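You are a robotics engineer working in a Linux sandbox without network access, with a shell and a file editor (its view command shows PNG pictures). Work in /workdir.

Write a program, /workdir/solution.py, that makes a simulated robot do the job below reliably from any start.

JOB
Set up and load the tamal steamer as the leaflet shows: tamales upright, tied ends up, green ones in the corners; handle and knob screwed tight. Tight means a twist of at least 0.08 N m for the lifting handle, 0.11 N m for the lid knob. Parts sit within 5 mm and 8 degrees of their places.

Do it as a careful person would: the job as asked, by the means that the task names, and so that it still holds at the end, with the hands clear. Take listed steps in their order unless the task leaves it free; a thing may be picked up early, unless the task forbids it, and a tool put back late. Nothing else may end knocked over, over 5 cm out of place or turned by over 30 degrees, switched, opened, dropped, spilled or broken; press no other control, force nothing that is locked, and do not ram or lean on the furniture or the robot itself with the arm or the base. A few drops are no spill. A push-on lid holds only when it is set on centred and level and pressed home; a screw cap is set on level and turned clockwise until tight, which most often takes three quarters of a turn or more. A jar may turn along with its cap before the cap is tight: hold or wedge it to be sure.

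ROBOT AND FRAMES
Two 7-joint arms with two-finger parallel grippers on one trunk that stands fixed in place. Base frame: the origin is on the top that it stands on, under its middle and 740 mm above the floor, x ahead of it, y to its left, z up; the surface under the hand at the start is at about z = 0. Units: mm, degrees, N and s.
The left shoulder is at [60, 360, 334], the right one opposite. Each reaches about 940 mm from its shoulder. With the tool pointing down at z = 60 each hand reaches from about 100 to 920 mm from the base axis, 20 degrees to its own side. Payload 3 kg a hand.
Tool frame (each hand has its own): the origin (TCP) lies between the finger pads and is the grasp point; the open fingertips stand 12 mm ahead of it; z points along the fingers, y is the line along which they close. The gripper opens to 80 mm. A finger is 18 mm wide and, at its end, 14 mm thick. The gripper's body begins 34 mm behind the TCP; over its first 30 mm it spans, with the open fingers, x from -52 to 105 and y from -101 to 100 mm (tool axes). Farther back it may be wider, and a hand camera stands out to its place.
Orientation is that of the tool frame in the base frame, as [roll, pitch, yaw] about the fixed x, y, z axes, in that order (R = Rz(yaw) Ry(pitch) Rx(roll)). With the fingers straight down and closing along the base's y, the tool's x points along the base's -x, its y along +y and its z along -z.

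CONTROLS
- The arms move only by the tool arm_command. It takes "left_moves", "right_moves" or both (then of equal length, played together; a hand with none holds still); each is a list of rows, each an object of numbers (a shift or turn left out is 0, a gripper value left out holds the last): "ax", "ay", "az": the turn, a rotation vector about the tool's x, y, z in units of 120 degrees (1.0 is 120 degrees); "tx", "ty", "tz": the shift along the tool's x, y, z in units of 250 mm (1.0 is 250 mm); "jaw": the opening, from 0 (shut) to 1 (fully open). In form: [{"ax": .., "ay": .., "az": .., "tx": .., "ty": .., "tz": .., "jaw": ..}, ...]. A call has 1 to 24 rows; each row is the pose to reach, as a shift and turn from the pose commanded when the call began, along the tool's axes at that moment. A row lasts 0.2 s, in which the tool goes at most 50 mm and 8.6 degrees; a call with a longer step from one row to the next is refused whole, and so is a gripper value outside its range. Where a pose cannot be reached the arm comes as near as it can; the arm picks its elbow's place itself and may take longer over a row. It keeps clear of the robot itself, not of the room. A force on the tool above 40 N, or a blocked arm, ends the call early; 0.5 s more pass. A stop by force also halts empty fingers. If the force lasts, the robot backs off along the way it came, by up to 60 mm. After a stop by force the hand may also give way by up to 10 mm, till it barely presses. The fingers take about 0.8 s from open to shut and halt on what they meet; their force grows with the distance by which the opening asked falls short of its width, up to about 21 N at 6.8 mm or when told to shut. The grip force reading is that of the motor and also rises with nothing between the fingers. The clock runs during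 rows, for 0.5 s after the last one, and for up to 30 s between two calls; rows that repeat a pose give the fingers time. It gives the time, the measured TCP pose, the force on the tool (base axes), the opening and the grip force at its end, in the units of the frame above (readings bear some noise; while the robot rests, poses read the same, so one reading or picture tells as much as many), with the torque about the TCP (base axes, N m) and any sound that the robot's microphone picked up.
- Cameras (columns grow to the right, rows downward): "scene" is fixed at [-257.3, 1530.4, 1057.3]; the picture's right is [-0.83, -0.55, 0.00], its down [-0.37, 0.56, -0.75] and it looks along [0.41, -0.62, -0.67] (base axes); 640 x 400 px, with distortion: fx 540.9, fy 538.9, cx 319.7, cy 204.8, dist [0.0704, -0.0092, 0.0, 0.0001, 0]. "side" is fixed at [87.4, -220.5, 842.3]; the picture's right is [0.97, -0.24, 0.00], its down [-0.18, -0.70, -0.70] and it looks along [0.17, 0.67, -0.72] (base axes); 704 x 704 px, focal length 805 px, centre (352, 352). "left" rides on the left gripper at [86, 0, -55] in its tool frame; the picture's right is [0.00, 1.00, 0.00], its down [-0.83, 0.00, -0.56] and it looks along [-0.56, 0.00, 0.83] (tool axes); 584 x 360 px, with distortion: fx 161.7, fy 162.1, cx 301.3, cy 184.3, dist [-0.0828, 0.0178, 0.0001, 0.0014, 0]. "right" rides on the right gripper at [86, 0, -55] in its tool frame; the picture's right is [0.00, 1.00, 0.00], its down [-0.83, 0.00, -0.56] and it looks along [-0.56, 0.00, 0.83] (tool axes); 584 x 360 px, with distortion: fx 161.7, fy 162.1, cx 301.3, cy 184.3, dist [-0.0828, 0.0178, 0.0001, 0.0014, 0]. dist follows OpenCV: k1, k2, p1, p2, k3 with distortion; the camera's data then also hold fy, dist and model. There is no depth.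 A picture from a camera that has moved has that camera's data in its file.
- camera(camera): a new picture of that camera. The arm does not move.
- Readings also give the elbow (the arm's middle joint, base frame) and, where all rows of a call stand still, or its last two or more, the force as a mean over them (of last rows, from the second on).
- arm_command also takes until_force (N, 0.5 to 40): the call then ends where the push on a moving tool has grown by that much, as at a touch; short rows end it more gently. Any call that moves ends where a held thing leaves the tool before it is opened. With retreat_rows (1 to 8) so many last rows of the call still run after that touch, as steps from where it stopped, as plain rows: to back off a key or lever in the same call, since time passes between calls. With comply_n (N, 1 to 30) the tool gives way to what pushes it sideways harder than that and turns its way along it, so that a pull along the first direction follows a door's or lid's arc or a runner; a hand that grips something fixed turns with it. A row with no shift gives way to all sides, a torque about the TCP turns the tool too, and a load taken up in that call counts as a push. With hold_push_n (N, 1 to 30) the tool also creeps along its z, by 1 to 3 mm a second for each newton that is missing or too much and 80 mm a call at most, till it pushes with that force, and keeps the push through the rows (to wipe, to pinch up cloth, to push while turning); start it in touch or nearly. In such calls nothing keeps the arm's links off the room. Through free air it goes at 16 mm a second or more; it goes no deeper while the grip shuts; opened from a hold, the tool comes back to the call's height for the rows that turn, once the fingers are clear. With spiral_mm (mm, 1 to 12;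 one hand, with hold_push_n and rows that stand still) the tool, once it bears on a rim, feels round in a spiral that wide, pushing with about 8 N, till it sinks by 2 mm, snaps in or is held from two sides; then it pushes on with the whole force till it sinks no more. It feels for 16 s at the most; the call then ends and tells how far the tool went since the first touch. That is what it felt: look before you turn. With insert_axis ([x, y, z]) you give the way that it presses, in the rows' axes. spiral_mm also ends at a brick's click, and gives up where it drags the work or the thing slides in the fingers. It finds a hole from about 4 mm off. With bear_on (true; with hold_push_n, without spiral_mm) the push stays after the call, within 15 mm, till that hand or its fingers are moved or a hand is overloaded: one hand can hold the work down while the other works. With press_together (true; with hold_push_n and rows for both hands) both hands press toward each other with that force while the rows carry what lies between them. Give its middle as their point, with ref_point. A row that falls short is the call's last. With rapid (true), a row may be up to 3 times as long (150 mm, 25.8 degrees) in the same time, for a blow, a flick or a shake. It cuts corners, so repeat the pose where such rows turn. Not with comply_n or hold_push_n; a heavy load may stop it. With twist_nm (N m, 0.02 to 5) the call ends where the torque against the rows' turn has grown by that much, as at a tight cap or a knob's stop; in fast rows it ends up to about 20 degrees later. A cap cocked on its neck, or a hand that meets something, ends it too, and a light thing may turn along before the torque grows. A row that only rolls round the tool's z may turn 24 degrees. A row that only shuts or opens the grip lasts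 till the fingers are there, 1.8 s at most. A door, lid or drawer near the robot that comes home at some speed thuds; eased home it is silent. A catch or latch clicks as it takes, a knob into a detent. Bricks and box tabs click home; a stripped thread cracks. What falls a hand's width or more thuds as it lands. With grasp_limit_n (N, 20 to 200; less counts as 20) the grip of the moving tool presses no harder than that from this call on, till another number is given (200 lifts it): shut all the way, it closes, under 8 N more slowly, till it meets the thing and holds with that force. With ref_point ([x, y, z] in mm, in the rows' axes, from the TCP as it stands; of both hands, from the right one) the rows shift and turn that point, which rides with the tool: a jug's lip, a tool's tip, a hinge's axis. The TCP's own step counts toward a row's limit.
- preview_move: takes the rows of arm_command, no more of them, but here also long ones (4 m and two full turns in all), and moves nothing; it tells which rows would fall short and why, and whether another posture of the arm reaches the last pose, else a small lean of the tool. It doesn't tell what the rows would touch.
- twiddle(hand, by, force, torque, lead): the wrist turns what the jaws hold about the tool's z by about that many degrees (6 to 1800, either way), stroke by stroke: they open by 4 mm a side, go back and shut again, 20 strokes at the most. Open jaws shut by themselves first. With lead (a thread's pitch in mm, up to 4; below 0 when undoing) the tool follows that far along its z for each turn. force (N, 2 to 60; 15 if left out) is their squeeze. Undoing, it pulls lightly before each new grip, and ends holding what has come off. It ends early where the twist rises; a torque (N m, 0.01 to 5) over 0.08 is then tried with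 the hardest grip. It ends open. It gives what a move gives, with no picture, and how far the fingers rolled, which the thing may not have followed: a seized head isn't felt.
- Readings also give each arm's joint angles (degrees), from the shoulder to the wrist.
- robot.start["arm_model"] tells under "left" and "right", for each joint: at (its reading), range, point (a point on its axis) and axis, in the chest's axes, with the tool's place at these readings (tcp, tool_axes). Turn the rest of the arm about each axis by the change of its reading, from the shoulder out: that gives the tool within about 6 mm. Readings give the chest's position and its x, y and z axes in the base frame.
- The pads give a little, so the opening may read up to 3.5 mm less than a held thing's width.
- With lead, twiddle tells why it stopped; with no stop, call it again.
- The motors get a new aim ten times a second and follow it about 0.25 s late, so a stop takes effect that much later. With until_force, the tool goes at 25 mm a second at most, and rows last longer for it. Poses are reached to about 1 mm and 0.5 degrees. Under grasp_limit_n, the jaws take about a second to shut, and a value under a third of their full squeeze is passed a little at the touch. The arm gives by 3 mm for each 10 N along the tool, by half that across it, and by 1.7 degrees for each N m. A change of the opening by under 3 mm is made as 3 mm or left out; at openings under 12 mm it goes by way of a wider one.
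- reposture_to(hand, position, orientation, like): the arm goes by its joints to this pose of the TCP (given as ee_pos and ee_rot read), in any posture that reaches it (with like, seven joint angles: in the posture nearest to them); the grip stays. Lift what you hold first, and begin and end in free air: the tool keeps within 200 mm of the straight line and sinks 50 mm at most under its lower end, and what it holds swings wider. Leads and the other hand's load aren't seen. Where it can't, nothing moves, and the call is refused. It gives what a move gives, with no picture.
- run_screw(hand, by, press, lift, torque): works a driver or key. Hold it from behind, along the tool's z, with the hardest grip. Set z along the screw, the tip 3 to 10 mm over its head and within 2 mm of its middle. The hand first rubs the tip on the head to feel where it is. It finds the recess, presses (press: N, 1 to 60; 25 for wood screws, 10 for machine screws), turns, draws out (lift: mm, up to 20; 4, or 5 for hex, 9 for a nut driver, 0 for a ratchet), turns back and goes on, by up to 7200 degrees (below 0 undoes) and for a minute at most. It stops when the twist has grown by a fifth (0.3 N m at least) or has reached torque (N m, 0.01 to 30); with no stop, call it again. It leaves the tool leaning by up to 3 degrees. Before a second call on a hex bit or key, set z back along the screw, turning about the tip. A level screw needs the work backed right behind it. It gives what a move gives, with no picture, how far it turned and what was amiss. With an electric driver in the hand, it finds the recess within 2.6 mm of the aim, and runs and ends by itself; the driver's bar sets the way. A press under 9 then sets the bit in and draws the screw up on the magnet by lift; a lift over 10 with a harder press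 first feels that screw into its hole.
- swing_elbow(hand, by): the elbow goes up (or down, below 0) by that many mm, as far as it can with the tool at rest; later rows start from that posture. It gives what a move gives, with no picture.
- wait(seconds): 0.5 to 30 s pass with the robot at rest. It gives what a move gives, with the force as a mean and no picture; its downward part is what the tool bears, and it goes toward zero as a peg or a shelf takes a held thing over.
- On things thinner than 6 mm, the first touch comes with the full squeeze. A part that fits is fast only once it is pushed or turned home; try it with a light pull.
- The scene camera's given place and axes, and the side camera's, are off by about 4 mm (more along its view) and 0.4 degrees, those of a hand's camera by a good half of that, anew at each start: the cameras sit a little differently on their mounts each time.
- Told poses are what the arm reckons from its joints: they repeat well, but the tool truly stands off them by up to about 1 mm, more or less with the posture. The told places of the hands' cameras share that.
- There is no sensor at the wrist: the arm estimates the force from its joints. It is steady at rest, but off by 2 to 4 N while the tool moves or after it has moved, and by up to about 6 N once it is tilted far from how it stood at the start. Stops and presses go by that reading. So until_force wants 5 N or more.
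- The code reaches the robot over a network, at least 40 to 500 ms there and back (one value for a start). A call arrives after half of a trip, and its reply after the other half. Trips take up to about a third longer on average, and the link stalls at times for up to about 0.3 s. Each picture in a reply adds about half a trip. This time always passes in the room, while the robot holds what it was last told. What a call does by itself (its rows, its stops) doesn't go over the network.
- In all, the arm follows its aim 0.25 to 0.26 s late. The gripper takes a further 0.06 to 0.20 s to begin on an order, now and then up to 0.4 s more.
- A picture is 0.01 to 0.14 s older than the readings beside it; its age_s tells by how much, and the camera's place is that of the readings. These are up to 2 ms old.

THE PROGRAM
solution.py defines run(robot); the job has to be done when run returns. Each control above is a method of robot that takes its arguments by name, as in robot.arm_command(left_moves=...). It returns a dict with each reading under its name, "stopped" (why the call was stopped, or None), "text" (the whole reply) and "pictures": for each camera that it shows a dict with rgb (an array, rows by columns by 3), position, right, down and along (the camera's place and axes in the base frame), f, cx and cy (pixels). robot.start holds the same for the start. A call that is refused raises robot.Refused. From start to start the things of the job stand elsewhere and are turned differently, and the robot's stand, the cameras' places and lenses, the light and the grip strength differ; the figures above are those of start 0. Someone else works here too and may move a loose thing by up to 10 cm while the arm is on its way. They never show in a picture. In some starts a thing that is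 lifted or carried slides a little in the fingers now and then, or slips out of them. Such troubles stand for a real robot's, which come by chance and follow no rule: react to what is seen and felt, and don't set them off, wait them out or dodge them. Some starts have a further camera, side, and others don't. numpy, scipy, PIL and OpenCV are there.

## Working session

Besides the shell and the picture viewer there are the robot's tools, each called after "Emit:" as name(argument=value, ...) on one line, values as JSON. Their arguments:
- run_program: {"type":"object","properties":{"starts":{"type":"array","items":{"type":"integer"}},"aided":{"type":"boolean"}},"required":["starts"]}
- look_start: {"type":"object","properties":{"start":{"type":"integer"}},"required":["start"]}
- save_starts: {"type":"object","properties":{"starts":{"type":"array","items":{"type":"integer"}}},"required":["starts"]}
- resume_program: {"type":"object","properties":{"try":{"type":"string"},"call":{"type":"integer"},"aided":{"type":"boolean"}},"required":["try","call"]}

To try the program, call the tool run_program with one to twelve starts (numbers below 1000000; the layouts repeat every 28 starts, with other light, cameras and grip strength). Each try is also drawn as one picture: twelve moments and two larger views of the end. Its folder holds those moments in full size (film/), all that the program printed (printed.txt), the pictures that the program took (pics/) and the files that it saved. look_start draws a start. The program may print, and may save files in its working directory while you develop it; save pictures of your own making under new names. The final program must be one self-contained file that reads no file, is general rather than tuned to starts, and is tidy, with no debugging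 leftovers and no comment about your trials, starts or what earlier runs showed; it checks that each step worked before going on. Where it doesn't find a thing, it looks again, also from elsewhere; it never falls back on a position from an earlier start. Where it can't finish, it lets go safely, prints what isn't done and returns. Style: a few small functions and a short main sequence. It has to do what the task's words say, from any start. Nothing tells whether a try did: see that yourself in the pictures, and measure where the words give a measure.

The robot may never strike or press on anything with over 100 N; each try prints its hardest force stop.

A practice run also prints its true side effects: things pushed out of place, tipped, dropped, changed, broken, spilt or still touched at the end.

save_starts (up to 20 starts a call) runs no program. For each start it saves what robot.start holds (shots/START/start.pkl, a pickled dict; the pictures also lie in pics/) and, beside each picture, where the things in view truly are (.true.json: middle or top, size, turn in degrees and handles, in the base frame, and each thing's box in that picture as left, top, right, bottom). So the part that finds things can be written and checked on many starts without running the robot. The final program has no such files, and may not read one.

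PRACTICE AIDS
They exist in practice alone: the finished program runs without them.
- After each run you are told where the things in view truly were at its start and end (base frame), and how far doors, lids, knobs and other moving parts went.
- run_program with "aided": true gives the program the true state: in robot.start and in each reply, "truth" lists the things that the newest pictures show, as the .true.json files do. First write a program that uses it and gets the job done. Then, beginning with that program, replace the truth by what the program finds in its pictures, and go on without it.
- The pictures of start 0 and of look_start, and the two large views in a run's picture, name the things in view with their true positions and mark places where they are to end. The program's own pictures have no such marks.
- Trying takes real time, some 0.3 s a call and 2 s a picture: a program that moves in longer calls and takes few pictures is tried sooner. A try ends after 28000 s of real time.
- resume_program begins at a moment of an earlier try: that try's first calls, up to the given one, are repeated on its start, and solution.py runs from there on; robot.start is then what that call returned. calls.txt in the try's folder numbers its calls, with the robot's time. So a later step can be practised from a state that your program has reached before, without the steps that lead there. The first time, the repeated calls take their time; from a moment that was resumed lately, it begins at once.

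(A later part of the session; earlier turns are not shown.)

```bash
cd /workdir && cat src/job.py
```

```text
# Finding, fetching and fitting

VANTAGES = [((330, 800, 400), -90), ((480, 260, 360), 0), ((290, 680, 340), 0), ((330, 280, 380), 0), ((430, 560, 400), 0),
            ((420, 880, 400), 0)]
HAND = np.vstack([box((-32, 32), (-101, 101), (-100, -34), 12), box((-52, -32), (-20, 20), (-90, -38), 12),
                  box((69, 116), (-21, 21), (-86, -43), 12)])
TUFT_WIDTH = {green: 20.4, corn: 21.8}
AROUND = [(0, 0), (1.5, 0), (-1.5, 0), (0, 1.5), (0, -1.5)]


def seek(arm, finder, level, first):
    for camera, yaw in VANTAGES[first:] + VANTAGES[:first]:
        pose = finder(arm.look_down(camera, yaw), at(camera, level), 330)
        if pose is not None:
            return pose
    raise Trouble("it is nowhere to be seen")


def close_in(arm, finder, pose, hover):
    """Looks from the hovering pose until the thing stays where it was last seen."""
    for _ in range(4):
        arm.travel(*hover(pose))
        last, pose = pose, finder(arm.look(), pose, 110)
        note("close", pose)
        if pose is None:
            raise Trouble("it was lost from sight")
        if apart(last, pose) < 5:
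            return pose
    raise Trouble("it does not stay still")


def take(arm, pos, width, yaw, lean=0.0, room=20):
    arm.jaws(width + room)
    arm.travel(pos + 22 * UP, yaw, lean)
    arm.grip(pos, width)


def seat(arm, pos, yaw, clear, slack, shifts=((0, 0),), lean=0.0, step=3):
    """Lowers what is held from `clear` above pos; where it catches, it tries again a little aside."""
    for along, across in shifts:
        aim = pos + along * heading(yaw) + across * heading(yaw + 90)
        arm.travel(aim + clear * UP, yaw, lean)
        arm.lower(aim, step, force=6)
        if arm.goal[2] < pos[2] + slack:
            return
        arm.rise(pos[2] + clear)
    raise Trouble("it does not go into its place")


def inspect(arm, site):
    """Looks down on the pot and notes where it stands now."""
    view = arm.look_down(at(site.pot, 270 if site.lid is None else 330) + [0, 15, 0], 90)
    arm.straighten_elbow()
    pot = find_pot(view, site.pot, 110)
    note("pot", pot)
    site.pot = site.pot if pot is None else pot
    return view


def twist_felt(arm, **options):
    """The mean torque about the tool while it turns clockwise by small steps."""
    readings = []
    for _ in range(6):
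        arm.send([{"az": 2 / 120}, {"az": 4 / 120}], **options)
        readings.append(arm.read("torque")[2])
    return np.mean(readings)


def stroke(arm, centre, yaw, width, feel):
    """Grips, turns clockwise under a light press and lets go. With feel, it gives the torque that stopped the turn."""
    arm.travel(centre, yaw, jaw=width + 10, above=centre[2])
    if abs(arm.jaws(0) - width) > 3.5:
        raise Trouble("the grip missed")
    stopped = arm.send([{"az": 15 * k / 120} for k in range(1, 16)], hold_push_n=12, twist_nm=0.25 if feel else 0.4)
    torque = twist_felt(arm, hold_push_n=12) if feel and stopped else 0.0
    arm.send([{"tz": -3.5 / 250}])
    arm.release()
    torque -= twist_felt(arm) if feel and stopped else 0.0
    arm.adopt(yaw - 140)
    note("stroke", stopped, torque, arm.goal, arm.yaw)
    arm.move(centre, yaw, 0)
    return torque


def park(helper):
    helper.travel(np.array([420.0, -360.0, 380.0]), above=380)


def recover(arm):
    """Puts what is still held back where it was taken from, lets go and rises."""
    if arm.taken_at:
        pos, yaw, lean = arm.taken_at
        arm.travel(pos + 60 * UP, yaw, lean, above=235)
        arm.lower(pos + UP)
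    arm.release()
    arm.rise(235)


# Rack, handle and dividers

def calibrate(arm, site):
    """Measures the table's colour and the camera's true place on the hand, with the rack's holes as a pattern."""
    rack = close_in(arm, rack_pose, seek(arm, rack_pose, RACK_TOP, 0), lambda pose: (at(pose, 105), -90, 0, 80))
    views = []
    for pose in [(at(rack, 105), -90), (at(rack, 105), 90), (at(rack, 105), 0), overhead(at(rack, 215), 0)]:
        arm.travel(*pose, above=105)
        views.append(arm.look())
    sightings = [find_rack(view, rack, 30) for view in views]
    mount, miss = solve_mount(views, sightings) if all(sightings) else (None, np.inf)
    note("mount", mount, miss)
    if miss > 0.25:
        raise Trouble("the pictures of the rack do not agree")
    arm.mount, arm.table = mount, table_colour(views[-1])
    site.pot = seek(arm, find_pot, 0, 2)


def place_rack(arm, site):
    rack = close_in(arm, rack_pose, seek(arm, rack_pose, RACK_TOP, 0), lambda pose: (at(pose, 100), 0, 0, 40))
    take(arm, at(rack, 55), 5.2, 0)
    site.bare = rack
    seat(arm, at(site.pot, 66), 0, 80, 4, step=5)
    arm.release(16)


def rack_seated(view, site):
    site.rack = rack_pose(view, at(site.pot, RACK_SEAT), 12)
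    note("rack", site.rack)
    return site.rack is not None and apart(site.rack, site.pot) < 4


def start_handle(arm, site):
    handle = close_in(arm, find_handle, seek(arm, find_handle, 0, 0), lambda pose: (at(pose, 115), 90, 0, 50))
    take(arm, at(handle, 68), 23.3, 90)
    seat(arm, at(site.rack, 109), bearing(site.rack) + 90, 18, 7, AROUND, step=2)
    stroke(arm, arm.goal, arm.yaw, 23.3, False)


def handle_started(view, site):
    head = view.values(black(view), placed(circle(8, 118), site.pot)).mean()
    note("head", head)
    return rack_seated(view, site) and head > 0.5


def tighten_handle(arm, site):
    """The handle is tight when it drags the rack round although that is pressed onto the pot's floor."""
    centre, yaw = at(site.rack, 112), bearing(site.rack) + 90
    arm.travel(centre, yaw, jaw=40)
    for _ in range(8):
        stroke(arm, centre, yaw, 23.3, False)
        rack = rack_pose(arm.look(), site.rack, 12)
        note("rack", rack)
        if rack is not None:
            site.rack, turned = rack, abs(wrap(rack[3] - site.rack[3], 0, 180))
            if turned > 25:
                site.tight.add("handle")
                return


def place_divider(arm, site, silver, side):
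    if site.stand is None:
        site.stand = close_in(arm, find_stand, seek(arm, find_stand, 0, 0), lambda pose: overhead(at(pose, 250), 0))
    plate = np.r_[placed(np.array([0, 17 * side - 68 * silver, 60.0]), site.stand), site.stand[3]]
    plate = find_top_edge(arm.look_down(at(plate, 218), plate[3]), plate, silver)
    note("plate", plate)
    if plate is None:
        raise Trouble("the divider is not in its stand")
    gap = {station: apart(plate[:3] + station * heading(plate[3]), site.pot) for station in (36, 58, -58)}
    station = 36 if gap[36] > 140 else max(gap, key=gap.get)
    take(arm, at(plate, 66) + station * heading(plate[3]), 2.6, plate[3], room=10)
    place = divider_place(site, silver, side)
    seat(arm, at(place, 84.5) + abs(station) * heading(place[3]), place[3] - 180 * (station < 0), 70, 3, AROUND)
    arm.release(7)


def divider_place(site, silver, side):
    yaw = site.pot[3] + 90 * silver
    return np.r_[at(site.pot, 78.4) + side * 23.5 * heading(yaw + 90), yaw]


def divider_seated(view, site, silver, side):
    """Its top edge shows as a bright or red line where it belongs."""
    feature = view.g if silver else view.r - view.g
    grid = box((-70, 70), (-6, 6), (0, 0), 1.01).reshape(13, -1, 3)
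    strip = view.values(feature, placed(grid, divider_place(site, silver, side)))
    ridge = strip[4:9].max(0) - np.minimum(strip[0], strip[-1])
    shares = [np.mean(half > 0.04) for half in np.array_split(ridge, 2)]
    note("ridge", np.array(shares), np.percentile(ridge, (20, 50, 80)), np.argmax(strip.mean(1)) - 6)
    return min(shares) > 0.7


# Tamales

def tuft(pose):
    return at(pose, pose[2] + 17) + 41 * heading(pose[3])


def way_to_grip(pose):
    """The tool's yaw and lean for a lying tamal: over its tuft, or over its body where the tuft points at the robot."""
    flipped = abs(wrap(pose[3] - bearing(pose))) > 100
    yaw = wrap(pose[3] + 180 * flipped, bearing(pose))
    leans = range(0 if flipped else 30, 46, 5)
    roomy = (lean for lean in leans if np.linalg.norm(tuft(pose) - 213 * tool_axes(yaw, lean)[:, 2] - SHOULDER) > 330)
    return yaw, next(roomy, 45)


def clearance(pot, pose):
    """How near the hand comes to the pot and its grips when it takes that tamal."""
    points = tuft(pose) + HAND @ tool_axes(*way_to_grip(pose)).T
    posts = [(pot[:3], 95, 98), (pot[:3] + 98 * heading(pot[3]), 34, 85), (pot[:3] - 98 * heading(pot[3]), 34, 85)]
    return min(np.hypot(np.maximum(apart(points.T, c) - r, 0), np.maximum(points[:, 2] - top, 0)).min() for c, r, top in posts)


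def pinch(arm, pos, yaw, lean, colour):
    """Takes a tamal by its tuft with about 10 N; a firmer grip would crush a banana leaf."""
    arm.travel(pos + 22 * UP, yaw, lean, jaw=38)
    arm.lower(pos)
    for narrower in (0, 1.8, 3.6):
        ask = TUFT_WIDTH[colour] - max(2.2, 68 / arm.strength) - narrower
        width = arm.jaws(ask)
        note("pinch", ask, width, arm.read("grip_force"))
        if arm.read("grip_force") > 4.5 and width > ask + 0.5:
            arm.taken_at = (arm.goal, arm.yaw, arm.lean)
            return
        arm.jaws(36)
    raise Trouble("the grip missed")


def rake(arm, site, pose):
    """The other hand draws a lying tamal away from the pot."""
    helper = site.helper
    start = at(pose, pose[2] + 22) + np.clip(275 - pose[0], -9, 41) * heading(pose[3]) + 34 * heading(pose[3] + 90)
    arm.travel(np.array([300.0, 800.0, 300.0]))
    try:
        helper.travel(start + 100 * UP, 255, 30, jaw=4, above=300)
        helper.lower(start)
        helper.move(helper.goal + 62 * heading(280), step=5, until_force=10)
        helper.move(helper.goal - 4 * heading(280))
    finally:
        park(helper)


def stand_up(arm, site, pose, colour):
    """Carries a lying tamal to the bare spot, and stands it there or lays it out for a better grip."""
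    yaw, lean = way_to_grip(pose)
    pinch(arm, tuft(pose), yaw, lean, colour)
    arm.move(at(arm.goal, 118), step=15)
    if abs(wrap(yaw - pose[3])) > 90:
        arm.move(at(site.spot, 118) + 41 * heading(30), -150)
        arm.move(at(arm.goal, 18), step=8)
    else:
        arm.move(at(site.spot, 118), site.spot[3])
        arm.move(lean=max(lean - 90, -30))
        arm.move(lean=max(plumb_lean(arm.look(), colour), -62))
        note("plumb", lean - 90, arm.lean)
        arm.move(at(site.spot, 90), step=5)
    arm.release(20)
    arm.rise(140)


def next_tamal(view, near, half, colour, site):
    """An upright tamal outside the pot or else the lying one nearest to the bare spot, and whether it is upright."""
    lying, upright = ([pose for pose in poses if apart(pose, site.pot) > 115] for poses in find_tamales(view, near, half, colour))
    note("tamales", len(lying), *upright)
    if site.spot is None and lying:
        x, y, _, yaw = np.median(lying, 0)
        site.spot = np.array([x + (125 - (170 - y) * heading(yaw)[1]) / heading(yaw)[0], 170, 0, yaw - 90])
        note("spot", site.spot)
    return (upright[0], True) if upright else (min(lying, key=partial(apart, site.spot)), False) if lying else None


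def upright_tamal(arm, site, colour):
    """Gives the place of a tamal of that colour that stands on its base, and stands one up if need be."""
    for _ in range(5):
        pose, upright = seek(arm, partial(next_tamal, colour=colour, site=site), BOARD, 1)
        if not upright and clearance(site.pot, pose) < 8:
            rake(arm, site, pose)
            continue
        if not upright:
            pose = close_in(arm, partial(find_lying, colour=colour), pose, lambda p: (tuft(p) + 60 * UP, *way_to_grip(p), 60))
            stand_up(arm, site, pose, colour)
            pose = site.spot
        arm.travel(at(pose, 140), site.spot[3], 30, jaw=60, above=210 if upright else 140)
        found = find_tamales(arm.look(), pose, 40, colour)[1]
        note("standing", *found)
        if found:
            return found[0]
    raise Trouble("no tamal could be stood up")


def load_tamal(arm, site, colour, cell, axis):
    pose = upright_tamal(arm, site, colour)
    pinch(arm, at(pose, 90), site.spot[3], 30, colour)
    place = placed(np.array([*cell, RACK_SEAT + 91.5]), site.pot)
    yaw = wrap(site.pot[3] + axis, bearing(place), 180)
    arm.move(at(arm.goal, 150), step=15)
    arm.move(at(site.pot, 150) + (at(pose, 0) - at(site.pot, 0)) * min(1, 190 / apart(pose, site.pot)))
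    arm.travel(at(place, 228), yaw, 30, above=228)
    seat(arm, place, yaw, 112, 20, [(0, 0), (2, 0), (-2, 0)], 30, step=5)
    arm.release(10)


def tamal_loaded(view, site, colour, cell, axis):
    top = placed(circle(6, RACK_SEAT + 96) + [*cell, 0], site.pot)
    note("tuft", view.values(colour(view), top).mean())
    return view.values(colour(view), top).mean() > 0.5


# Lid and knob

def place_lid(arm, site):
    lid = close_in(arm, find_lid, seek(arm, find_lid, 0, 0), lambda pose: (at(pose, 125), 0, 0, 60))
    take(arm, at(lid, 71.5), 5.2, 0)
    seat(arm, at(site.pot, 160), 0, 50, 4, AROUND)
    arm.release(16)
    site.lid = at(site.pot, LID_SEAT)


def lid_seated(view, site):
    site.lid = find_lid(view, at(site.pot, LID_SEAT), 30)
    note("lid", site.lid)
    return site.lid is not None and apart(site.lid, site.pot) < 4


def start_knob(arm, site):
    knob = seek(arm, find_knob, 0, 2)
    if apart(knob, SHOULDER) < 300:
        knob = close_in(arm, find_knob, knob, lambda pose: (at(pose, 85), bearing(pose) + 20, 25, 70))
        take(arm, at(knob, 24), 32.5, arm.yaw, 25)
        seat(arm, at(site.bare, 24), arm.yaw, 25, 3, lean=25)
        arm.release(16)
        knob = at(site.bare, 0)
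    knob = close_in(arm, find_knob, knob, lambda pose: (at(pose, 75), 90, 0, 70))
    take(arm, at(knob, 24), 32.5, 90)
    seat(arm, at(site.lid, 171), bearing(site.lid) + 90, 20, 8, AROUND, step=2)
    stroke(arm, arm.goal, arm.yaw, 32.5, False)


def knob_started(view, site):
    site.knob = find_knob(view, at(site.pot, LID_SEAT + 59), 20)
    note("knob", site.knob)
    return site.knob is not None and apart(site.knob, site.pot) < 5


def tighten_knob(arm, site):
    centre, yaw = at(site.knob, 173.5), bearing(site.knob) + 90
    arm.travel(centre, yaw, jaw=50)
    if any(stroke(arm, centre, yaw, 32.5, True) > 0.16 for _ in range(8)):
        site.tight.add("knob")


# The sequence

def step(name, act, check, **details):
    return name, partial(act, **details), partial(check, **details)


STEPS = [step("finding the pot", calibrate, lambda view, site: True),
         step("the rack", place_rack, rack_seated),
         step("the lifting handle", start_handle, handle_started),
         step("tightening the handle", tighten_handle, lambda view, site: handle_started(view, site) and "handle" in site.tight),
         *[step(f"a {name} divider", place_divider, divider_seated, silver=name == "silver", side=side)
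           for name in ("silver", "red") for side in (-1, 1)],
         *[step("a green tamal", load_tamal, tamal_loaded, colour=green, cell=(x, y), axis=0) for y in (45.5, -45.5) for x in (-45.5, 45.5)],
         *[step("a corn tamal", load_tamal, tamal_loaded, colour=corn, cell=48 * heading(axis)[:2], axis=axis) for axis in (180, 90, -90, 0)],
         step("the lid", place_lid, lid_seated),
         step("the knob", start_knob, knob_started),
         step("tightening the knob", tighten_knob, lambda view, site: knob_started(view, site) and "knob" in site.tight)]


def attempt(arm, site, name, act, check):
    """Does a step and looks whether it worked, up to four times."""
    for _ in range(4):
        try:
            try:
                act(arm, site)
            except Trouble as trouble:
                print(f"Trouble with {name}: {trouble}.")
                recover(arm)
            if site.pot is not None and check(inspect(arm, site), site):
                return True
        except Trouble as trouble:
            print(f"Trouble after {name}: {trouble}.")
    return False


def run(robot):
    arm = Arm(robot, "left")
    site = SimpleNamespace(helper=Arm(robot, "right"), pot=None, stand=None, spot=None, lid=None, tight=set())
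    park(site.helper)
    for number, details in enumerate(STEPS):
        if not attempt(arm, site, *details):
            print("Not done:", ", ".join(name for name, *_ in STEPS[number:]))
            return
    print("The steamer is set up and loaded.")
```

```bash
cd /workdir && cat src/dev.py && cat tv.sh && cat lg.py && cat ed.py && cat exp/e3.py && ls runs | tail -30
```

```text
# ---- development hook ----
import pickle, traceback
_LOG = []
_T = open("trace.txt", "w")
_ARM = []


def note(*items):
    def f(x):
        if isinstance(x, (np.ndarray, float, np.floating)):
            return str(np.round(x, 2).tolist())
        return str(x)[:110]
    print("   #", *map(f, items), file=_T, flush=True)


_look, _send, _attempt, _run = Arm.look, Arm.send, attempt, run


def _dev_look(self):
    r = self.robot.camera(camera=self.side)
    c = r["pictures"][self.side]
    ok, jpg = cv2.imencode(".png", np.asarray(c["rgb"]))
    _LOG.append(dict(tag=traceback.extract_stack()[-2].name, step=_ARM[-1] if _ARM else "", pic={k: v for k, v in c.items() if k != "rgb"}, png=jpg, truth=r.get("truth"),
                     pos=self.read("ee_pos"), rot=self.read("ee_rot"), width=self.read("gripper_width"), mount=self.mount, table=self.table))
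    print("   look", len(_LOG) - 1, file=_T, flush=True)
    return View(c, self.measured(), self.read("gripper_width"), self.mount, self.table)


def _dev_send(self, rows, **options):
    try:
        return _send(self, rows, **options)
    finally:
        r = self.reply
        extra = [l[:110] for l in r["text"].split("\n") if l.strip() and not l.startswith(("left", "right", "chest", "clock"))]
        names = "<".join([f.name for f in traceback.extract_stack()[-2:-7:-1] if f.name not in ("move", "attempt", "run", "rise")][:2])
        j = lambda v: ",".join(map(str, v))
        print(f"{r['clock']:.0f} {self.side[0]} {names} n{len(rows)}", j(self.read("ee_pos")), f"y{wrap(self.read('ee_rot')[2]+180):.0f} l{-self.read('ee_rot')[1]:.0f}", "F", j(self.read("force")), "T", self.read("torque")[2],
              "w", self.read("gripper_width"), self.read("grip_force"), "q", j([round(q) for q in self.read("joint angles")]), *extra, file=_T, flush=True)


def attempt(arm, site, name, act, check):
    _ARM.append(name)
    print("==", name, {k: getattr(v, "__name__", v) for k, v in act.keywords.items()}, file=_T, flush=True)
    return _attempt(arm, site, name, act, check)


_print = print


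def print(*a, **k):
    _print(*a, **k)
    if "file" not in k:
        _print("!!", *a, file=_T, flush=True)
        pickle.dump(_LOG, open("log.pkl", "wb"))


def run(robot):
    try:
        _run(robot)
    finally:
        pickle.dump(_LOG, open("log.pkl", "wb"))


Arm.look, Arm.send = _dev_look, _dev_send
#!/bin/bash
# tv.sh RUN_START from to  : compact trace view
f=$(ls -d /workdir/runs/$(printf %03d ${1%_*})_start${1#*_})/trace.txt
sed -n "/${2:-==}/,/${3:-ZZZ}/p" $f | grep -v "twist_felt" | sed 's/the commanded pose.*//; s/(left hand)//; s/the force on the tool changed by as much as was asked/touch/' | if [ -z "$Q" ]; then sed 's/ q [-0-9,]*//' | grep -v "travel<"; else cat; fi | cut -c1-190
import pickle,glob,numpy as np,cv2,sys
exec(open('/workdir/src/arm.py').read());exec(open('/workdir/src/see.py').read())
note=print
exec(open('/workdir/src/job.py').read())
from mont import mont
np.set_printoptions(suppress=True,precision=2,linewidth=200)
def log(run,s=None):
    d=glob.glob(f'/workdir/runs/{int(run):03d}_start{"*" if s is None else s}')[0];return pickle.load(open(d+'/log.pkl','rb'))
def V(e):
    p=dict(e['pic']);p['rgb']=cv2.imdecode(e['png'],1)
    return View(p,(np.array(e['pos'],float),turn('xyz',e['rot'])),e['width'],e['mount'],e['table'])
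def img(v,scale=1.5): return cv2.resize(np.ascontiguousarray(v.picture['rgb'][:,:,::-1]),None,fx=scale,fy=scale,interpolation=cv2.INTER_CUBIC)
def tr(e,n): return sorted([t for t in e['truth'] if n in t['name']],key=lambda t:t['centre'][1])
def rect(v,c,half,pitch):
    ch=[v.plan(np.float32(np.asarray(v.picture['rgb'])[:,:,k]),np.array(c,float),half,pitch)[0] for k in (2,1,0)]
    return np.uint8(np.clip(np.dstack(ch),0,255))
def draw(v,solids,pose,scale=3,pad=25,crop=True):
    im=img(v,scale);p,n=outline(v,solids,pose);px=v.project(placed(p,pose))
    for q in px[::2]: cv2.circle(im,tuple(np.int32(np.round((q+.5)*scale-.5))),1,(0,255,255),-1)
    if crop and len(px):
        lo=np.maximum(px.min(0)-pad,0)*scale;hi=(px.max(0)+pad)*scale
        im=im[int(lo[1]):int(hi[1]),int(lo[0]):int(hi[0])]
    return im
if __name__=='__main__':
    run,s=sys.argv[1].split('_');L=log(run,s);ks=[int(k) for k in sys.argv[2:]]
    mont([img(V(L[k]),1.5 if len(ks)<3 else 1) for k in ks],'v/a.png',1 if len(ks)<3 else 2)
def sub(path, pairs):
    s=open(path).read()
    for a,b in pairs:
        assert s.count(a)==1,(a,s.count(a))
        s=s.replace(a,b)
    open(path,'w').write(s)
def between(path,a,b,new):
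    s=open(path).read();i=s.index(a);j=s.index(b,i)
    open(path,'w').write(s[:i]+new+s[j:])
A,S,J='src/arm.py','src/see.py','src/job.py'
def _run(robot):
    arm = Arm(robot, "left"); park(Arm(robot, "right"))
    arm.look_down(*VANTAGES[1])
    T = sorted([t for t in _LOG[-1]['truth'] if 'banana' in t['name']], key=lambda t: t['centre'][1])
    def rd(r): return '%.1f/%.1f%s' % (r['left_gripper_width'], r['left_grip_force'], 'S' if r['stopped'] else '')
    def J(*v, **k): return robot.arm_command(left_moves=[{'jaw': x / 80} for x in v], **k)
    for t, mode in zip(T, ('limit', 'two', 'direct', 'ramp')):
        pose = np.array([*t['centre'][:2], 14, t['yaw'] + 90])
        yaw, lean = way_to_grip(pose)
        arm.travel(tuft(pose) + 22 * UP, yaw, lean, jaw=38, above=120)
        arm.lower(tuft(pose))
        for ask in (19.4, 19.0, 18.6, 18.2):
            o = []
            for k in range(4):
                if mode == 'limit': r = J(ask, grasp_limit_n=20)
                elif mode == 'two': J(23); r = J(ask)
                elif mode == 'direct': r = J(ask)
                else: r = robot.arm_command(left_moves=[{'jaw': (ask + d) / 80, 'tz': 0.01 * (-1) ** i / 250} for i, d in enumerate((12.4, 9.3, 6.2, 3.1, 0, 0, 0))])
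                o.append(rd(r) + ',' + rd(robot.wait(seconds=0.5)))
                J(36, grasp_limit_n=20 if mode == 'limit' else 200)
            print(mode, ask, *o)
        J(38, grasp_limit_n=200)
        arm.rise(100)
017_start14
017_start3
018_start11
018_start14
018_start3
019_start0
020_start0
022_start0
022_start12
022_start16
022_start19
022_start22
022_start30
022_start6
022_start9
023_start0
024_start0
024_start3
025_start0
025_start6
026_start0
026_start3
026_start6
027_start0
028_start3
029_start0
029_start6
029_start7
030_start3
030_start7
```

View /workdir/start0/pics/000_scene.png

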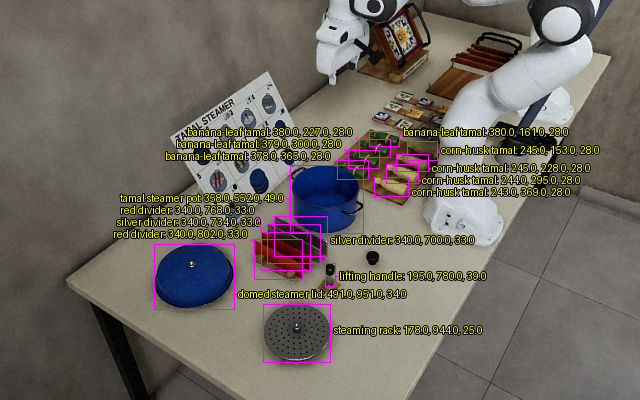

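View /workdir/start0/pics/000_side.png

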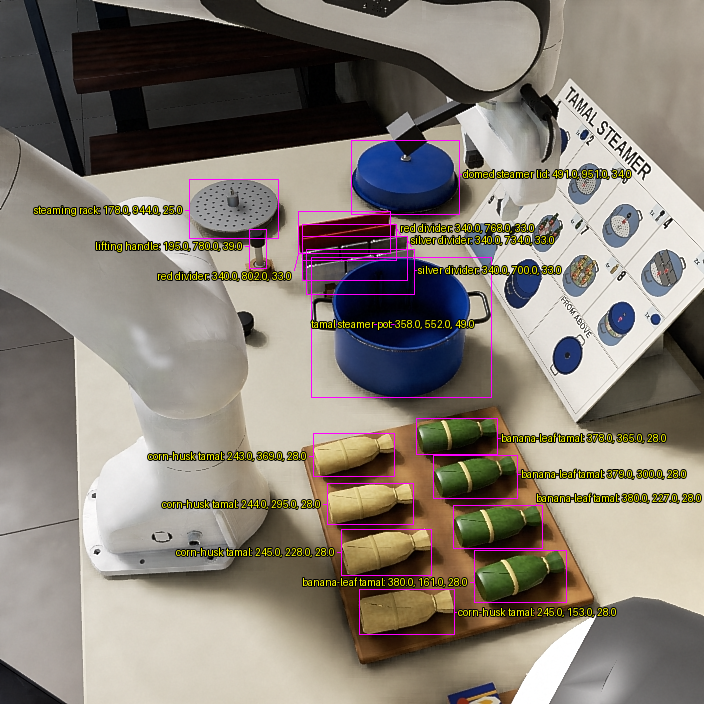

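```bash
cd /workdir && cat runs/029_start0/printed.txt | cut -c1-250 | head -60; echo; cat runs/029_start6/printed.txt | cut -c1-250 | head -40; echo;  cat runs/029_start7/printed.txt | cut -c1-250 | head -40
```

```text
Trouble with a green tamal: the hand met something on its way.
Trouble with a corn tamal: it slipped out of the fingers.
Trouble with a corn tamal: it was lost from sight.
Trouble with a corn tamal: it was lost from sight.
Trouble with a corn tamal: it was lost from sight.
Not done: a corn tamal, a corn tamal, a corn tamal, a corn tamal, the lid, the knob, tightening the knob

Trouble with a corn tamal: it slipped out of the fingers.
Trouble with a corn tamal: the hand met something on its way.
Trouble with a corn tamal: the hand met something on its way.
Trouble with a corn tamal: the hand met something on its way.
Not done: a corn tamal, a corn tamal, the lid, the knob, tightening the knob

Trouble with a green tamal: it slipped out of the fingers.
Trouble with a green tamal: it was lost from sight.
Trouble with a green tamal: the grip missed.
Trouble with a green tamal: it slipped out of the fingers.
Not done: a green tamal, a corn tamal, a corn tamal, a corn tamal, a corn tamal, the lid, the knob, tightening the knob
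```

```bash
cd /workdir && ./tv.sh 29_0 "== a green" "== a corn" | head -70
```

```text
== a green tamal {'colour': 'green', 'cell': (-45.5, 45.5), 'axis': 0}
   look 29
   # tamales 4
   # spot [504.98, 170.0, 0.0, -89.67]
   look 30
   # close [380.56, 162.24, 14.0, 4.29]
344 l lower<pinch n5 421.3,165.3,31.1 y4 l30 F 1.6,1.1,0.6 T -0.08 w 38.1 0.1
346 l jaws<pinch n1 421.5,165.5,31.2 y4 l30 F 1.4,1.2,0.6 T -0.08 w 20.1 9.1
   # pinch 17.11 20.1 9.1
348 l stand_up<upright_tamal n6 421.3,165.5,118.6 y4 l30 F 0.7,2.4,-0.7 T -0.15 w 20.1 9.3
351 l stand_up<upright_tamal n13 504.8,169.2,117.9 y-90 l30 F 0.4,-0.2,-0.6 T 0.07 w 20.1 9.1
354 l stand_up<upright_tamal n8 505.1,170.0,118.3 y-90 l-30 F 0.0,1.8,-0.5 T -0.29 w 20.1 8.8
   look 31
355 l stand_up<upright_tamal n2 505.3,169.8,117.9 y-90 l-18 F -0.2,0.6,1.1 T -0.25 w 20.1 9.3
   # plumb -60 -18.0
357 l stand_up<upright_tamal n6 505.5,169.9,93.3 y-90 l-18 F 0.5,1.5,-0.4 T -0.21 w 20.1 9.8 stops so far: 1, the hardest at 40 N stopped in row 6 : the force on the tool passed its limit at
!! Trouble with a green tamal: the hand met something on its way.
367 l lower<recover n12 421.4,165.0,32.3 y4 l30 F 1.4,-0.4,0.7 T -0.16 w 20.4 9.7 stops so far: 1, the hardest at 40 N
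368 l jaws<release n1 421.5,165.1,32.3 y4 l30 F 1.7,-0.3,0.5 T -0.18 w 30.3 0.1 stops so far: 1, the hardest at 40 N
371 l recover n6 421.0,165.3,234.7 y4 l30 F 0.1,0.5,0.3 T -0.19 w 30.3 0.1 stops so far: 1, the hardest at 40 N
   look 32
378 l straighten_elbow<inspect n3 358.7,608.4,270.4 y90 l34 F -0.4,2.5,0.2 T -0.25 w 79.9 0.0 stops so far: 1, the hardest at 40 N
   # pot [358.15, 552.46, 0.0, -11.19]
   # tuft 0.0
   look 33
   # tamales 4
   look 34
   # close [381.1, 162.5, 13.84, 4.5]
392 l lower<pinch n5 422.1,165.8,31.3 y5 l30 F 0.2,1.1,2.6 T -0.07 w 38.1 0.1 stops so far: 1, the hardest at 40 N
394 l jaws<pinch n1 421.6,165.4,31.5 y4 l30 F 0.0,0.2,2.7 T -0.12 w 20.1 9.3 stops so far: 1, the hardest at 40 N
   # pinch 17.11 20.1 9.3
396 l stand_up<upright_tamal n6 421.2,165.7,118.2 y4 l30 F 1.7,1.1,0.5 T -0.24 w 20.1 9.3 stops so far: 1, the hardest at 40 N
399 l stand_up<upright_tamal n13 504.9,170.0,118.5 y-90 l30 F 1.1,0.4,1.3 T 0.09 w 20.1 9.1 stops so far: 1, the hardest at 40 N
401 l stand_up<upright_tamal n8 505.5,169.9,118.1 y-90 l-30 F 0.7,1.1,1.3 T -0.21 w 20.1 9.1 stops so far: 1, the hardest at 40 N
   look 35
403 l stand_up<upright_tamal n4 505.2,169.5,118.0 y-90 l-6 F 1.2,0.0,0.1 T -0.26 w 20.1 8.9 stops so far: 1, the hardest at 40 N
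   # plumb -60 -6.0
405 l stand_up<upright_tamal n6 506.2,169.4,94.9 y-90 l-6 F 0.5,1.6,11.1 T -0.07 w 20.1 10.0 stops so far: 1, the hardest at 40 N
407 l jaws<release n1 506.1,169.5,95.0 y-90 l-6 F 2.0,1.4,0.6 T -0.05 w 40.1 0.2 stops so far: 1, the hardest at 40 N
408 l stand_up<upright_tamal n2 503.8,170.3,139.3 y-90 l-6 F 1.5,2.8,-1.2 T -0.26 w 40.1 0.0 stops so far: 1, the hardest at 40 N
   look 36
   # standing [494.93, 167.23, 0.0, 90.0]
414 l lower<pinch n5 494.4,167.1,89.6 y-90 l30 F -0.2,0.1,2.9 T 0.0 w 38.1 0.0 stops so far: 1, the hardest at 40 N
415 l jaws<pinch n1 494.3,167.2,89.7 y-90 l30 F -0.2,0.2,3.0 T 0.0 w 20.1 10.5 stops so far: 1, the hardest at 40 N
   # pinch 17.11 20.1 10.5
416 l load_tamal n4 494.4,167.3,149.6 y-90 l30 F 0.8,1.0,0.8 T -0.09 w 20.1 9.8 stops so far: 1, the hardest at 40 N
419 l load_tamal n6 422.4,372.7,149.4 y-89 l30 F -0.3,-0.1,-0.5 T -0.1 w 20.1 10.1 stops so far: 1, the hardest at 40 N
430 l lower<seat n23 322.5,606.5,116.3 y-11 l30 F -0.1,0.8,0.1 T -0.01 w 20.1 9.9 stops so far: 1, the hardest at 40 N
432 l jaws<release n1 322.5,606.4,116.4 y-11 l30 F 0.0,1.0,0.8 T 0.01 w 30.3 0.1 stops so far: 1, the hardest at 40 N
   look 37
   # pot [358.2, 552.06, 0.0, -11.19]
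   # tuft 0.9900000095367432
== a green tamal {'colour': 'green', 'cell': (45.5, 45.5), 'axis': 0}
   look 38
   # tamales 3
   look 39
   # close [380.1, 227.98, 13.87, -0.78]
450 l lower<pinch n5 421.2,227.7,30.4 y-1 l30 F 1.5,2.1,1.5 T -0.08 w 38.1 0.0 stops so far: 1, the hardest at 40 N
451 l jaws<pinch n1 421.3,227.7,30.6 y-1 l30 F 1.4,2.1,1.7 T -0.09 w 20.4 9.9 stops so far: 1, the hardest at 40 N
   # pinch 17.11 20.4 9.9
453 l stand_up<upright_tamal n6 420.9,226.9,117.8 y-1 l30 F 1.7,0.8,-1.9 T -0.12 w 20.4 9.8 stops so far: 1, the hardest at 40 N
456 l stand_up<upright_tamal n12 505.2,169.6,118.6 y-90 l30 F 0.2,2.3,2.7 T 0.14 w 20.4 9.4 stops so far: 1, the hardest at 40 N
458 l stand_up<upright_tamal n8 505.3,170.4,118.0 y-90 l-30 F -1.0,0.8,-0.3 T -0.24 w 20.4 9.2 stops so far: 1, the hardest at 40 N
   look 40
460 l stand_up<upright_tamal n5 505.2,170.2,118.8 y-90 l-62 F 1.1,2.8,-0.3 T -0.32 w 20.1 9.4 stops so far: 1, the hardest at 40 N
   # plumb -60 -62.0
462 l stand_up<upright_tamal n6 505.1,169.5,91.5 y-90 l-62 F 0.0,3.1,3.9 T -0.34 w 20.1 8.8 stops so far: 1, the hardest at 40 N
464 l jaws<release n1 505.1,169.4,91.5 y-90 l-62 F -0.2,3.7,-0.2 T -0.35 w 40.1 0.0 stops so far: 1, the hardest at 40 N
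465 l stand_up<upright_tamal n2 504.5,170.0,139.7 y-90 l-62 F 0.5,2.6,-1.4 T -0.36 w 40.1 0.2 stops so far: 1, the hardest at 40 N
   look 41
```

```bash
cd /workdir && ls runs/029_start0 runs/029_start0/film | head -40; ./tv.sh 29_0 "== a corn" | head -60
```

```text
runs/029_start0:
calls.txt
film
film.png
log.pkl
pics
printed.txt
solution.py
trace.txt

runs/029_start0/film:
00_0s.png
01_27s.png
02_65s.png
03_89s.png
04_126s.png
05_163s.png
06_233s.png
07_293s.png
08_405s.png
09_503s.png
10_656s.png
11_720s.png
== a corn tamal {'colour': 'corn', 'cell': array([-4.80000000e+01,  5.87830464e-15]), 'axis': 180}
   look 53
   # tamales 4
   look 54
   # close [285.81, 179.35, 13.93, -3.71]
   look 55
   # close [286.19, 179.57, 13.81, -3.68]
628 l lower<pinch n5 327.1,176.7,30.5 y-4 l30 F -0.4,0.0,0.3 T -0.23 w 38.1 0.0 stops so far: 1, the hardest at 40 N
630 l jaws<pinch n1 327.1,176.6,30.7 y-3 l30 F -0.5,-0.2,0.8 T -0.23 w 21.8 10.6 stops so far: 1, the hardest at 40 N
   # pinch 18.51 21.8 10.6
632 l stand_up<upright_tamal n6 326.6,176.8,118.3 y-4 l30 F 1.4,1.0,-1.1 T -0.07 w 21.8 10.5 stops so far: 1, the hardest at 40 N
635 l stand_up<upright_tamal n12 505.0,169.7,117.5 y-90 l30 F -1.4,0.7,0.9 T -0.18 w 21.8 10.2 stops so far: 1, the hardest at 40 N
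637 l stand_up<upright_tamal n8 505.3,169.8,117.7 y-90 l-30 F 0.1,3.2,0.2 T -0.11 w 21.8 10.9 stops so far: 1, the hardest at 40 N
   look 56
639 l stand_up<upright_tamal n5 505.1,170.1,118.0 y-89 l-62 F 0.0,1.7,0.1 T -0.44 w 21.8 10.7 stops so far: 1, the hardest at 40 N
   # plumb -60 -62.0
641 l stand_up<upright_tamal n6 504.6,170.3,90.7 y-89 l-62 F 0.9,1.7,0.7 T -0.42 w 21.8 10.5 stops so far: 1, the hardest at 40 N
642 l jaws<release n1 504.8,170.1,89.4 y-89 l-62 F 1.1,2.1,0.9 T -0.45 w 41.8 0.1 stops so far: 1, the hardest at 40 N
643 l stand_up<upright_tamal n2 504.9,170.4,139.8 y-90 l-62 F 0.4,2.2,-1.1 T -0.46 w 41.8 0.1 stops so far: 1, the hardest at 40 N
   look 57
   # standing [504.65, 166.43, 0.0, 90.0]
650 l lower<pinch n5 504.3,166.4,89.9 y-90 l30 F 1.6,0.9,2.2 T 0.18 w 37.7 0.1 stops so far: 1, the hardest at 40 N
652 l jaws<pinch n1 504.3,166.5,90.0 y-90 l30 F 1.6,1.0,2.1 T 0.18 w 21.8 10.1 stops so far: 1, the hardest at 40 N
   # pinch 18.51 21.8 10.1
653 l load_tamal n4 504.5,165.7,149.7 y-90 l30 F 0.0,-0.4,-0.4 T 0.2 w 18.0 0.0 stops so far: 1, the hardest at 40 N stopped in row 4 : the held thing left the tool; 
!! Trouble with a corn tamal: it slipped out of the fingers.
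654 l jaws<release n1 504.5,165.7,149.6 y-90 l30 F 0.1,-0.3,-0.4 T 0.2 w 28.2 0.0 stops so far: 1, the hardest at 40 N
656 l recover n3 504.3,165.8,235.4 y-90 l30 F 1.8,2.2,0.6 T 0.17 w 28.2 0.2 stops so far: 1, the hardest at 40 N
   look 58
   # pot [358.21, 552.41, 0.0, -11.17]
   # tuft 0.0
   look 59
   # tamales 4
   look 60
   # close None
!! Trouble with a corn tamal: it was lost from sight.
673 l jaws<release n1 388.1,181.6,90.7 y-5 l0 F 0.2,2.3,1.8 T -0.14 w 69.4 0.1 stops so far: 1, the hardest at 40 N
676 l recover n4 389.4,182.1,235.0 y-5 l0 F 1.7,1.6,0.3 T -0.01 w 69.4 0.0 stops so far: 1, the hardest at 40 N
   look 61
   # pot [358.35, 552.35, 0.0, -11.21]
   # tuft 0.0
   look 62
   # tamales 4
   look 63
   # close None
!! Trouble with a corn tamal: it was lost from sight.
693 l jaws<release n1 387.4,181.4,91.3 y-5 l0 F 2.2,0.4,1.3 T -0.1 w 69.4 0.1 stops so far: 1, the hardest at 40 N
695 l recover n4 386.6,180.7,235.3 y-5 l0 F -1.0,-0.5,-1.6 T -0.28 w 69.4 0.1 stops so far: 1, the hardest at 40 N
   look 64
   # pot [358.42, 552.42, 0.0, -11.21]
   # tuft 0.0
   look 65
   # tamales 4
   look 66
   # close None
!! Trouble with a corn tamal: it was lost from sight.
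712 l jaws<release n1 386.8,181.4,90.9 y-5 l0 F 0.7,-0.6,-0.5 T -0.13 w 69.4 0.0 stops so far: 1, the hardest at 40 N
714 l recover n4 386.3,180.9,235.5 y-5 l-0 F 2.2,1.7,0.9 T -0.14 w 69.4 0.1 stops so far: 1, the hardest at 40 N
   look 67
   # pot [358.17, 552.41, 0.0, -11.2]
```

```bash
cd /workdir && ./tv.sh 29_6 "== a corn" | sed 's/stops so far.*at [0-9]* N//' | tail -75
```

```text
752 l stand_up<upright_tamal n6 298.4,304.5,118.2 y-24 l30 F 1.1,0.0,-2.9 T 0.03 w 22.1 15.8
755 l stand_up<upright_tamal n12 481.0,170.1,117.3 y-112 l30 F -1.1,-0.3,-2.2 T 0.0 w 22.1 16.3
758 l stand_up<upright_tamal n8 480.3,171.0,118.1 y-112 l-30 F 1.3,-1.1,-0.4 T -0.03 w 22.1 16.3
   look 56
760 l stand_up<upright_tamal n5 481.0,170.4,117.3 y-112 l-62 F 0.4,-1.0,0.0 T -0.11 w 22.1 16.1
   # plumb -60 -62.0
763 l stand_up<upright_tamal n6 480.0,169.7,91.9 y-112 l-62 F -0.9,-3.3,9.1 T 0.04 w 22.1 16.4
765 l jaws<release n1 480.0,169.7,91.8 y-112 l-62 F 0.0,-2.7,0.7 T -0.01 w 42.0 0.0
766 l stand_up<upright_tamal n2 479.9,170.5,139.2 y-112 l-62 F 0.8,-2.7,-0.4 T -0.06 w 42.0 0.1
   look 57
   # standing [479.0, 166.61, 0.0, 90.0]
774 l lower<pinch n5 479.7,166.5,89.5 y-112 l30 F 1.5,-1.0,-0.6 T 0.17 w 37.9 0.0
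776 l jaws<pinch n1 479.5,166.6,89.4 y-112 l30 F 1.0,-1.2,-0.4 T 0.06 w 21.6 12.1
   # pinch 19.6 21.6 12.1
778 l load_tamal n4 478.7,166.3,149.8 y-112 l30 F 0.3,-0.9,-3.1 T -0.01 w 21.6 11.9
780 l load_tamal n7 408.4,405.2,151.1 y-112 l30 F 1.2,-1.2,-4.1 T 0.15 w 21.6 11.7
796 l lower<seat n23 355.6,634.3,116.0 y90 l30 F 0.9,-2.4,0.7 T 0.04 w 21.6 11.9
798 l jaws<release n1 355.8,634.1,116.1 y90 l30 F 0.6,-2.0,1.0 T 0.11 w 31.7 0.0
   look 58
   # pot [354.97, 586.48, 0.0, 0.03]
   # tuft 1.0
== a corn tamal {'colour': 'corn', 'cell': array([ 2.93915232e-15, -4.80000000e+01]), 'axis': -90}
   look 59
   # tamales 2
   look 60
   # close [207.29, 190.25, 13.77, -26.09]
816 l lower<pinch n5 244.2,172.4,31.3 y-26 l30 F 1.6,-0.4,-1.4 T 0.06 w 37.9 0.1
818 l jaws<pinch n1 243.6,172.4,30.5 y-26 l30 F 1.9,-1.0,-1.0 T 0.02 w 21.8 16.7
   # pinch 19.6 21.8 16.7
820 l stand_up<upright_tamal n6 243.5,172.4,117.9 y-26 l30 F 0.5,0.2,-3.9 T 0.05 w 21.8 16.0
824 l stand_up<upright_tamal n12 480.1,169.8,118.6 y-112 l30 F -0.2,-1.4,-3.5 T -0.07 w 21.8 16.3
826 l stand_up<upright_tamal n8 479.8,170.0,118.1 y-112 l-30 F 1.6,0.1,-0.9 T -0.1 w 21.8 16.7
   look 61
829 l stand_up<upright_tamal n5 480.1,169.8,118.3 y-112 l-62 F 0.3,-1.3,-1.2 T 0.05 w 21.8 16.6
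   # plumb -60 -62.0
831 l stand_up<upright_tamal n6 480.2,169.3,91.1 y-112 l-62 F 1.7,-3.4,3.1 T -0.2 w 21.8 16.4
833 l jaws<release n1 480.3,169.6,89.9 y-111 l-62 F 1.5,-2.4,0.6 T -0.29 w 42.0 0.2
834 l stand_up<upright_tamal n2 480.0,169.6,139.8 y-111 l-62 F 0.9,-2.8,-1.1 T -0.14 w 42.0 0.0
   look 62
   # standing [479.71, 165.38, 0.0, 90.0]
842 l lower<pinch n5 480.0,165.4,90.2 y-112 l30 F 0.9,-1.6,-1.7 T 0.13 w 37.9 0.1
844 l jaws<pinch n1 480.0,165.4,90.1 y-112 l30 F 0.7,-0.8,-1.2 T 0.21 w 21.6 16.1
   # pinch 19.6 21.6 16.1
846 l load_tamal n4 479.2,165.4,149.5 y-112 l30 F 1.0,-0.1,-2.3 T 0.0 w 19.9 0.0 stopped in row 4 : the held thing left the tool; 
!! Trouble with a corn tamal: it slipped out of the fingers.
847 l jaws<release n1 479.3,165.3,149.3 y-112 l30 F 1.0,-0.1,-2.3 T 0.02 w 30.0 0.0
848 l recover n3 478.8,165.6,235.0 y-112 l30 F -0.5,0.0,-1.8 T -0.01 w 30.0 0.1
   look 63
   # pot [355.09, 586.57, 0.0, 0.0]
   # tuft 0.0
   look 64
   # tamales 2
!! Trouble with a corn tamal: the hand met something on its way.
871 l jaws<release n1 619.4,247.2,157.7 y48 l30 F 0.6,-1.6,-0.2 T -0.01 w 69.6 0.1 
872 l recover n2 619.2,248.2,236.2 y48 l30 F 1.2,-1.1,-1.2 T -0.05 w 69.6 0.0 
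   look 65
   # pot [355.14, 586.64, 0.0, 0.03]
   # tuft 0.0
   look 66
   # tamales 2
!! Trouble with a corn tamal: the hand met something on its way.
891 l jaws<release n1 619.3,247.4,125.4 y48 l30 F 1.2,-1.3,-0.3 T -0.15 w 69.6 0.0 
892 l recover n3 619.6,247.6,235.9 y48 l30 F 1.5,-0.7,-0.1 T -0.08 w 69.6 0.0 
   look 67
   # pot [355.08, 586.62, 0.0, 0.03]
   # tuft 0.0
   look 68
   # tamales 2
!! Trouble with a corn tamal: the hand met something on its way.
912 l jaws<release n1 618.5,246.3,90.3 y48 l30 F 1.4,-1.0,0.1 T 0.04 w 69.6 0.0 
914 l recover n4 619.1,246.6,236.1 y48 l30 F 2.3,-1.4,-0.6 T -0.39 w 69.6 0.1 
   look 69
   # pot [355.03, 586.8, 0.0, 0.01]
   # tuft 0.0
!! Not done: a corn tamal, a corn tamal, the lid, the knob, tightening the knob
```

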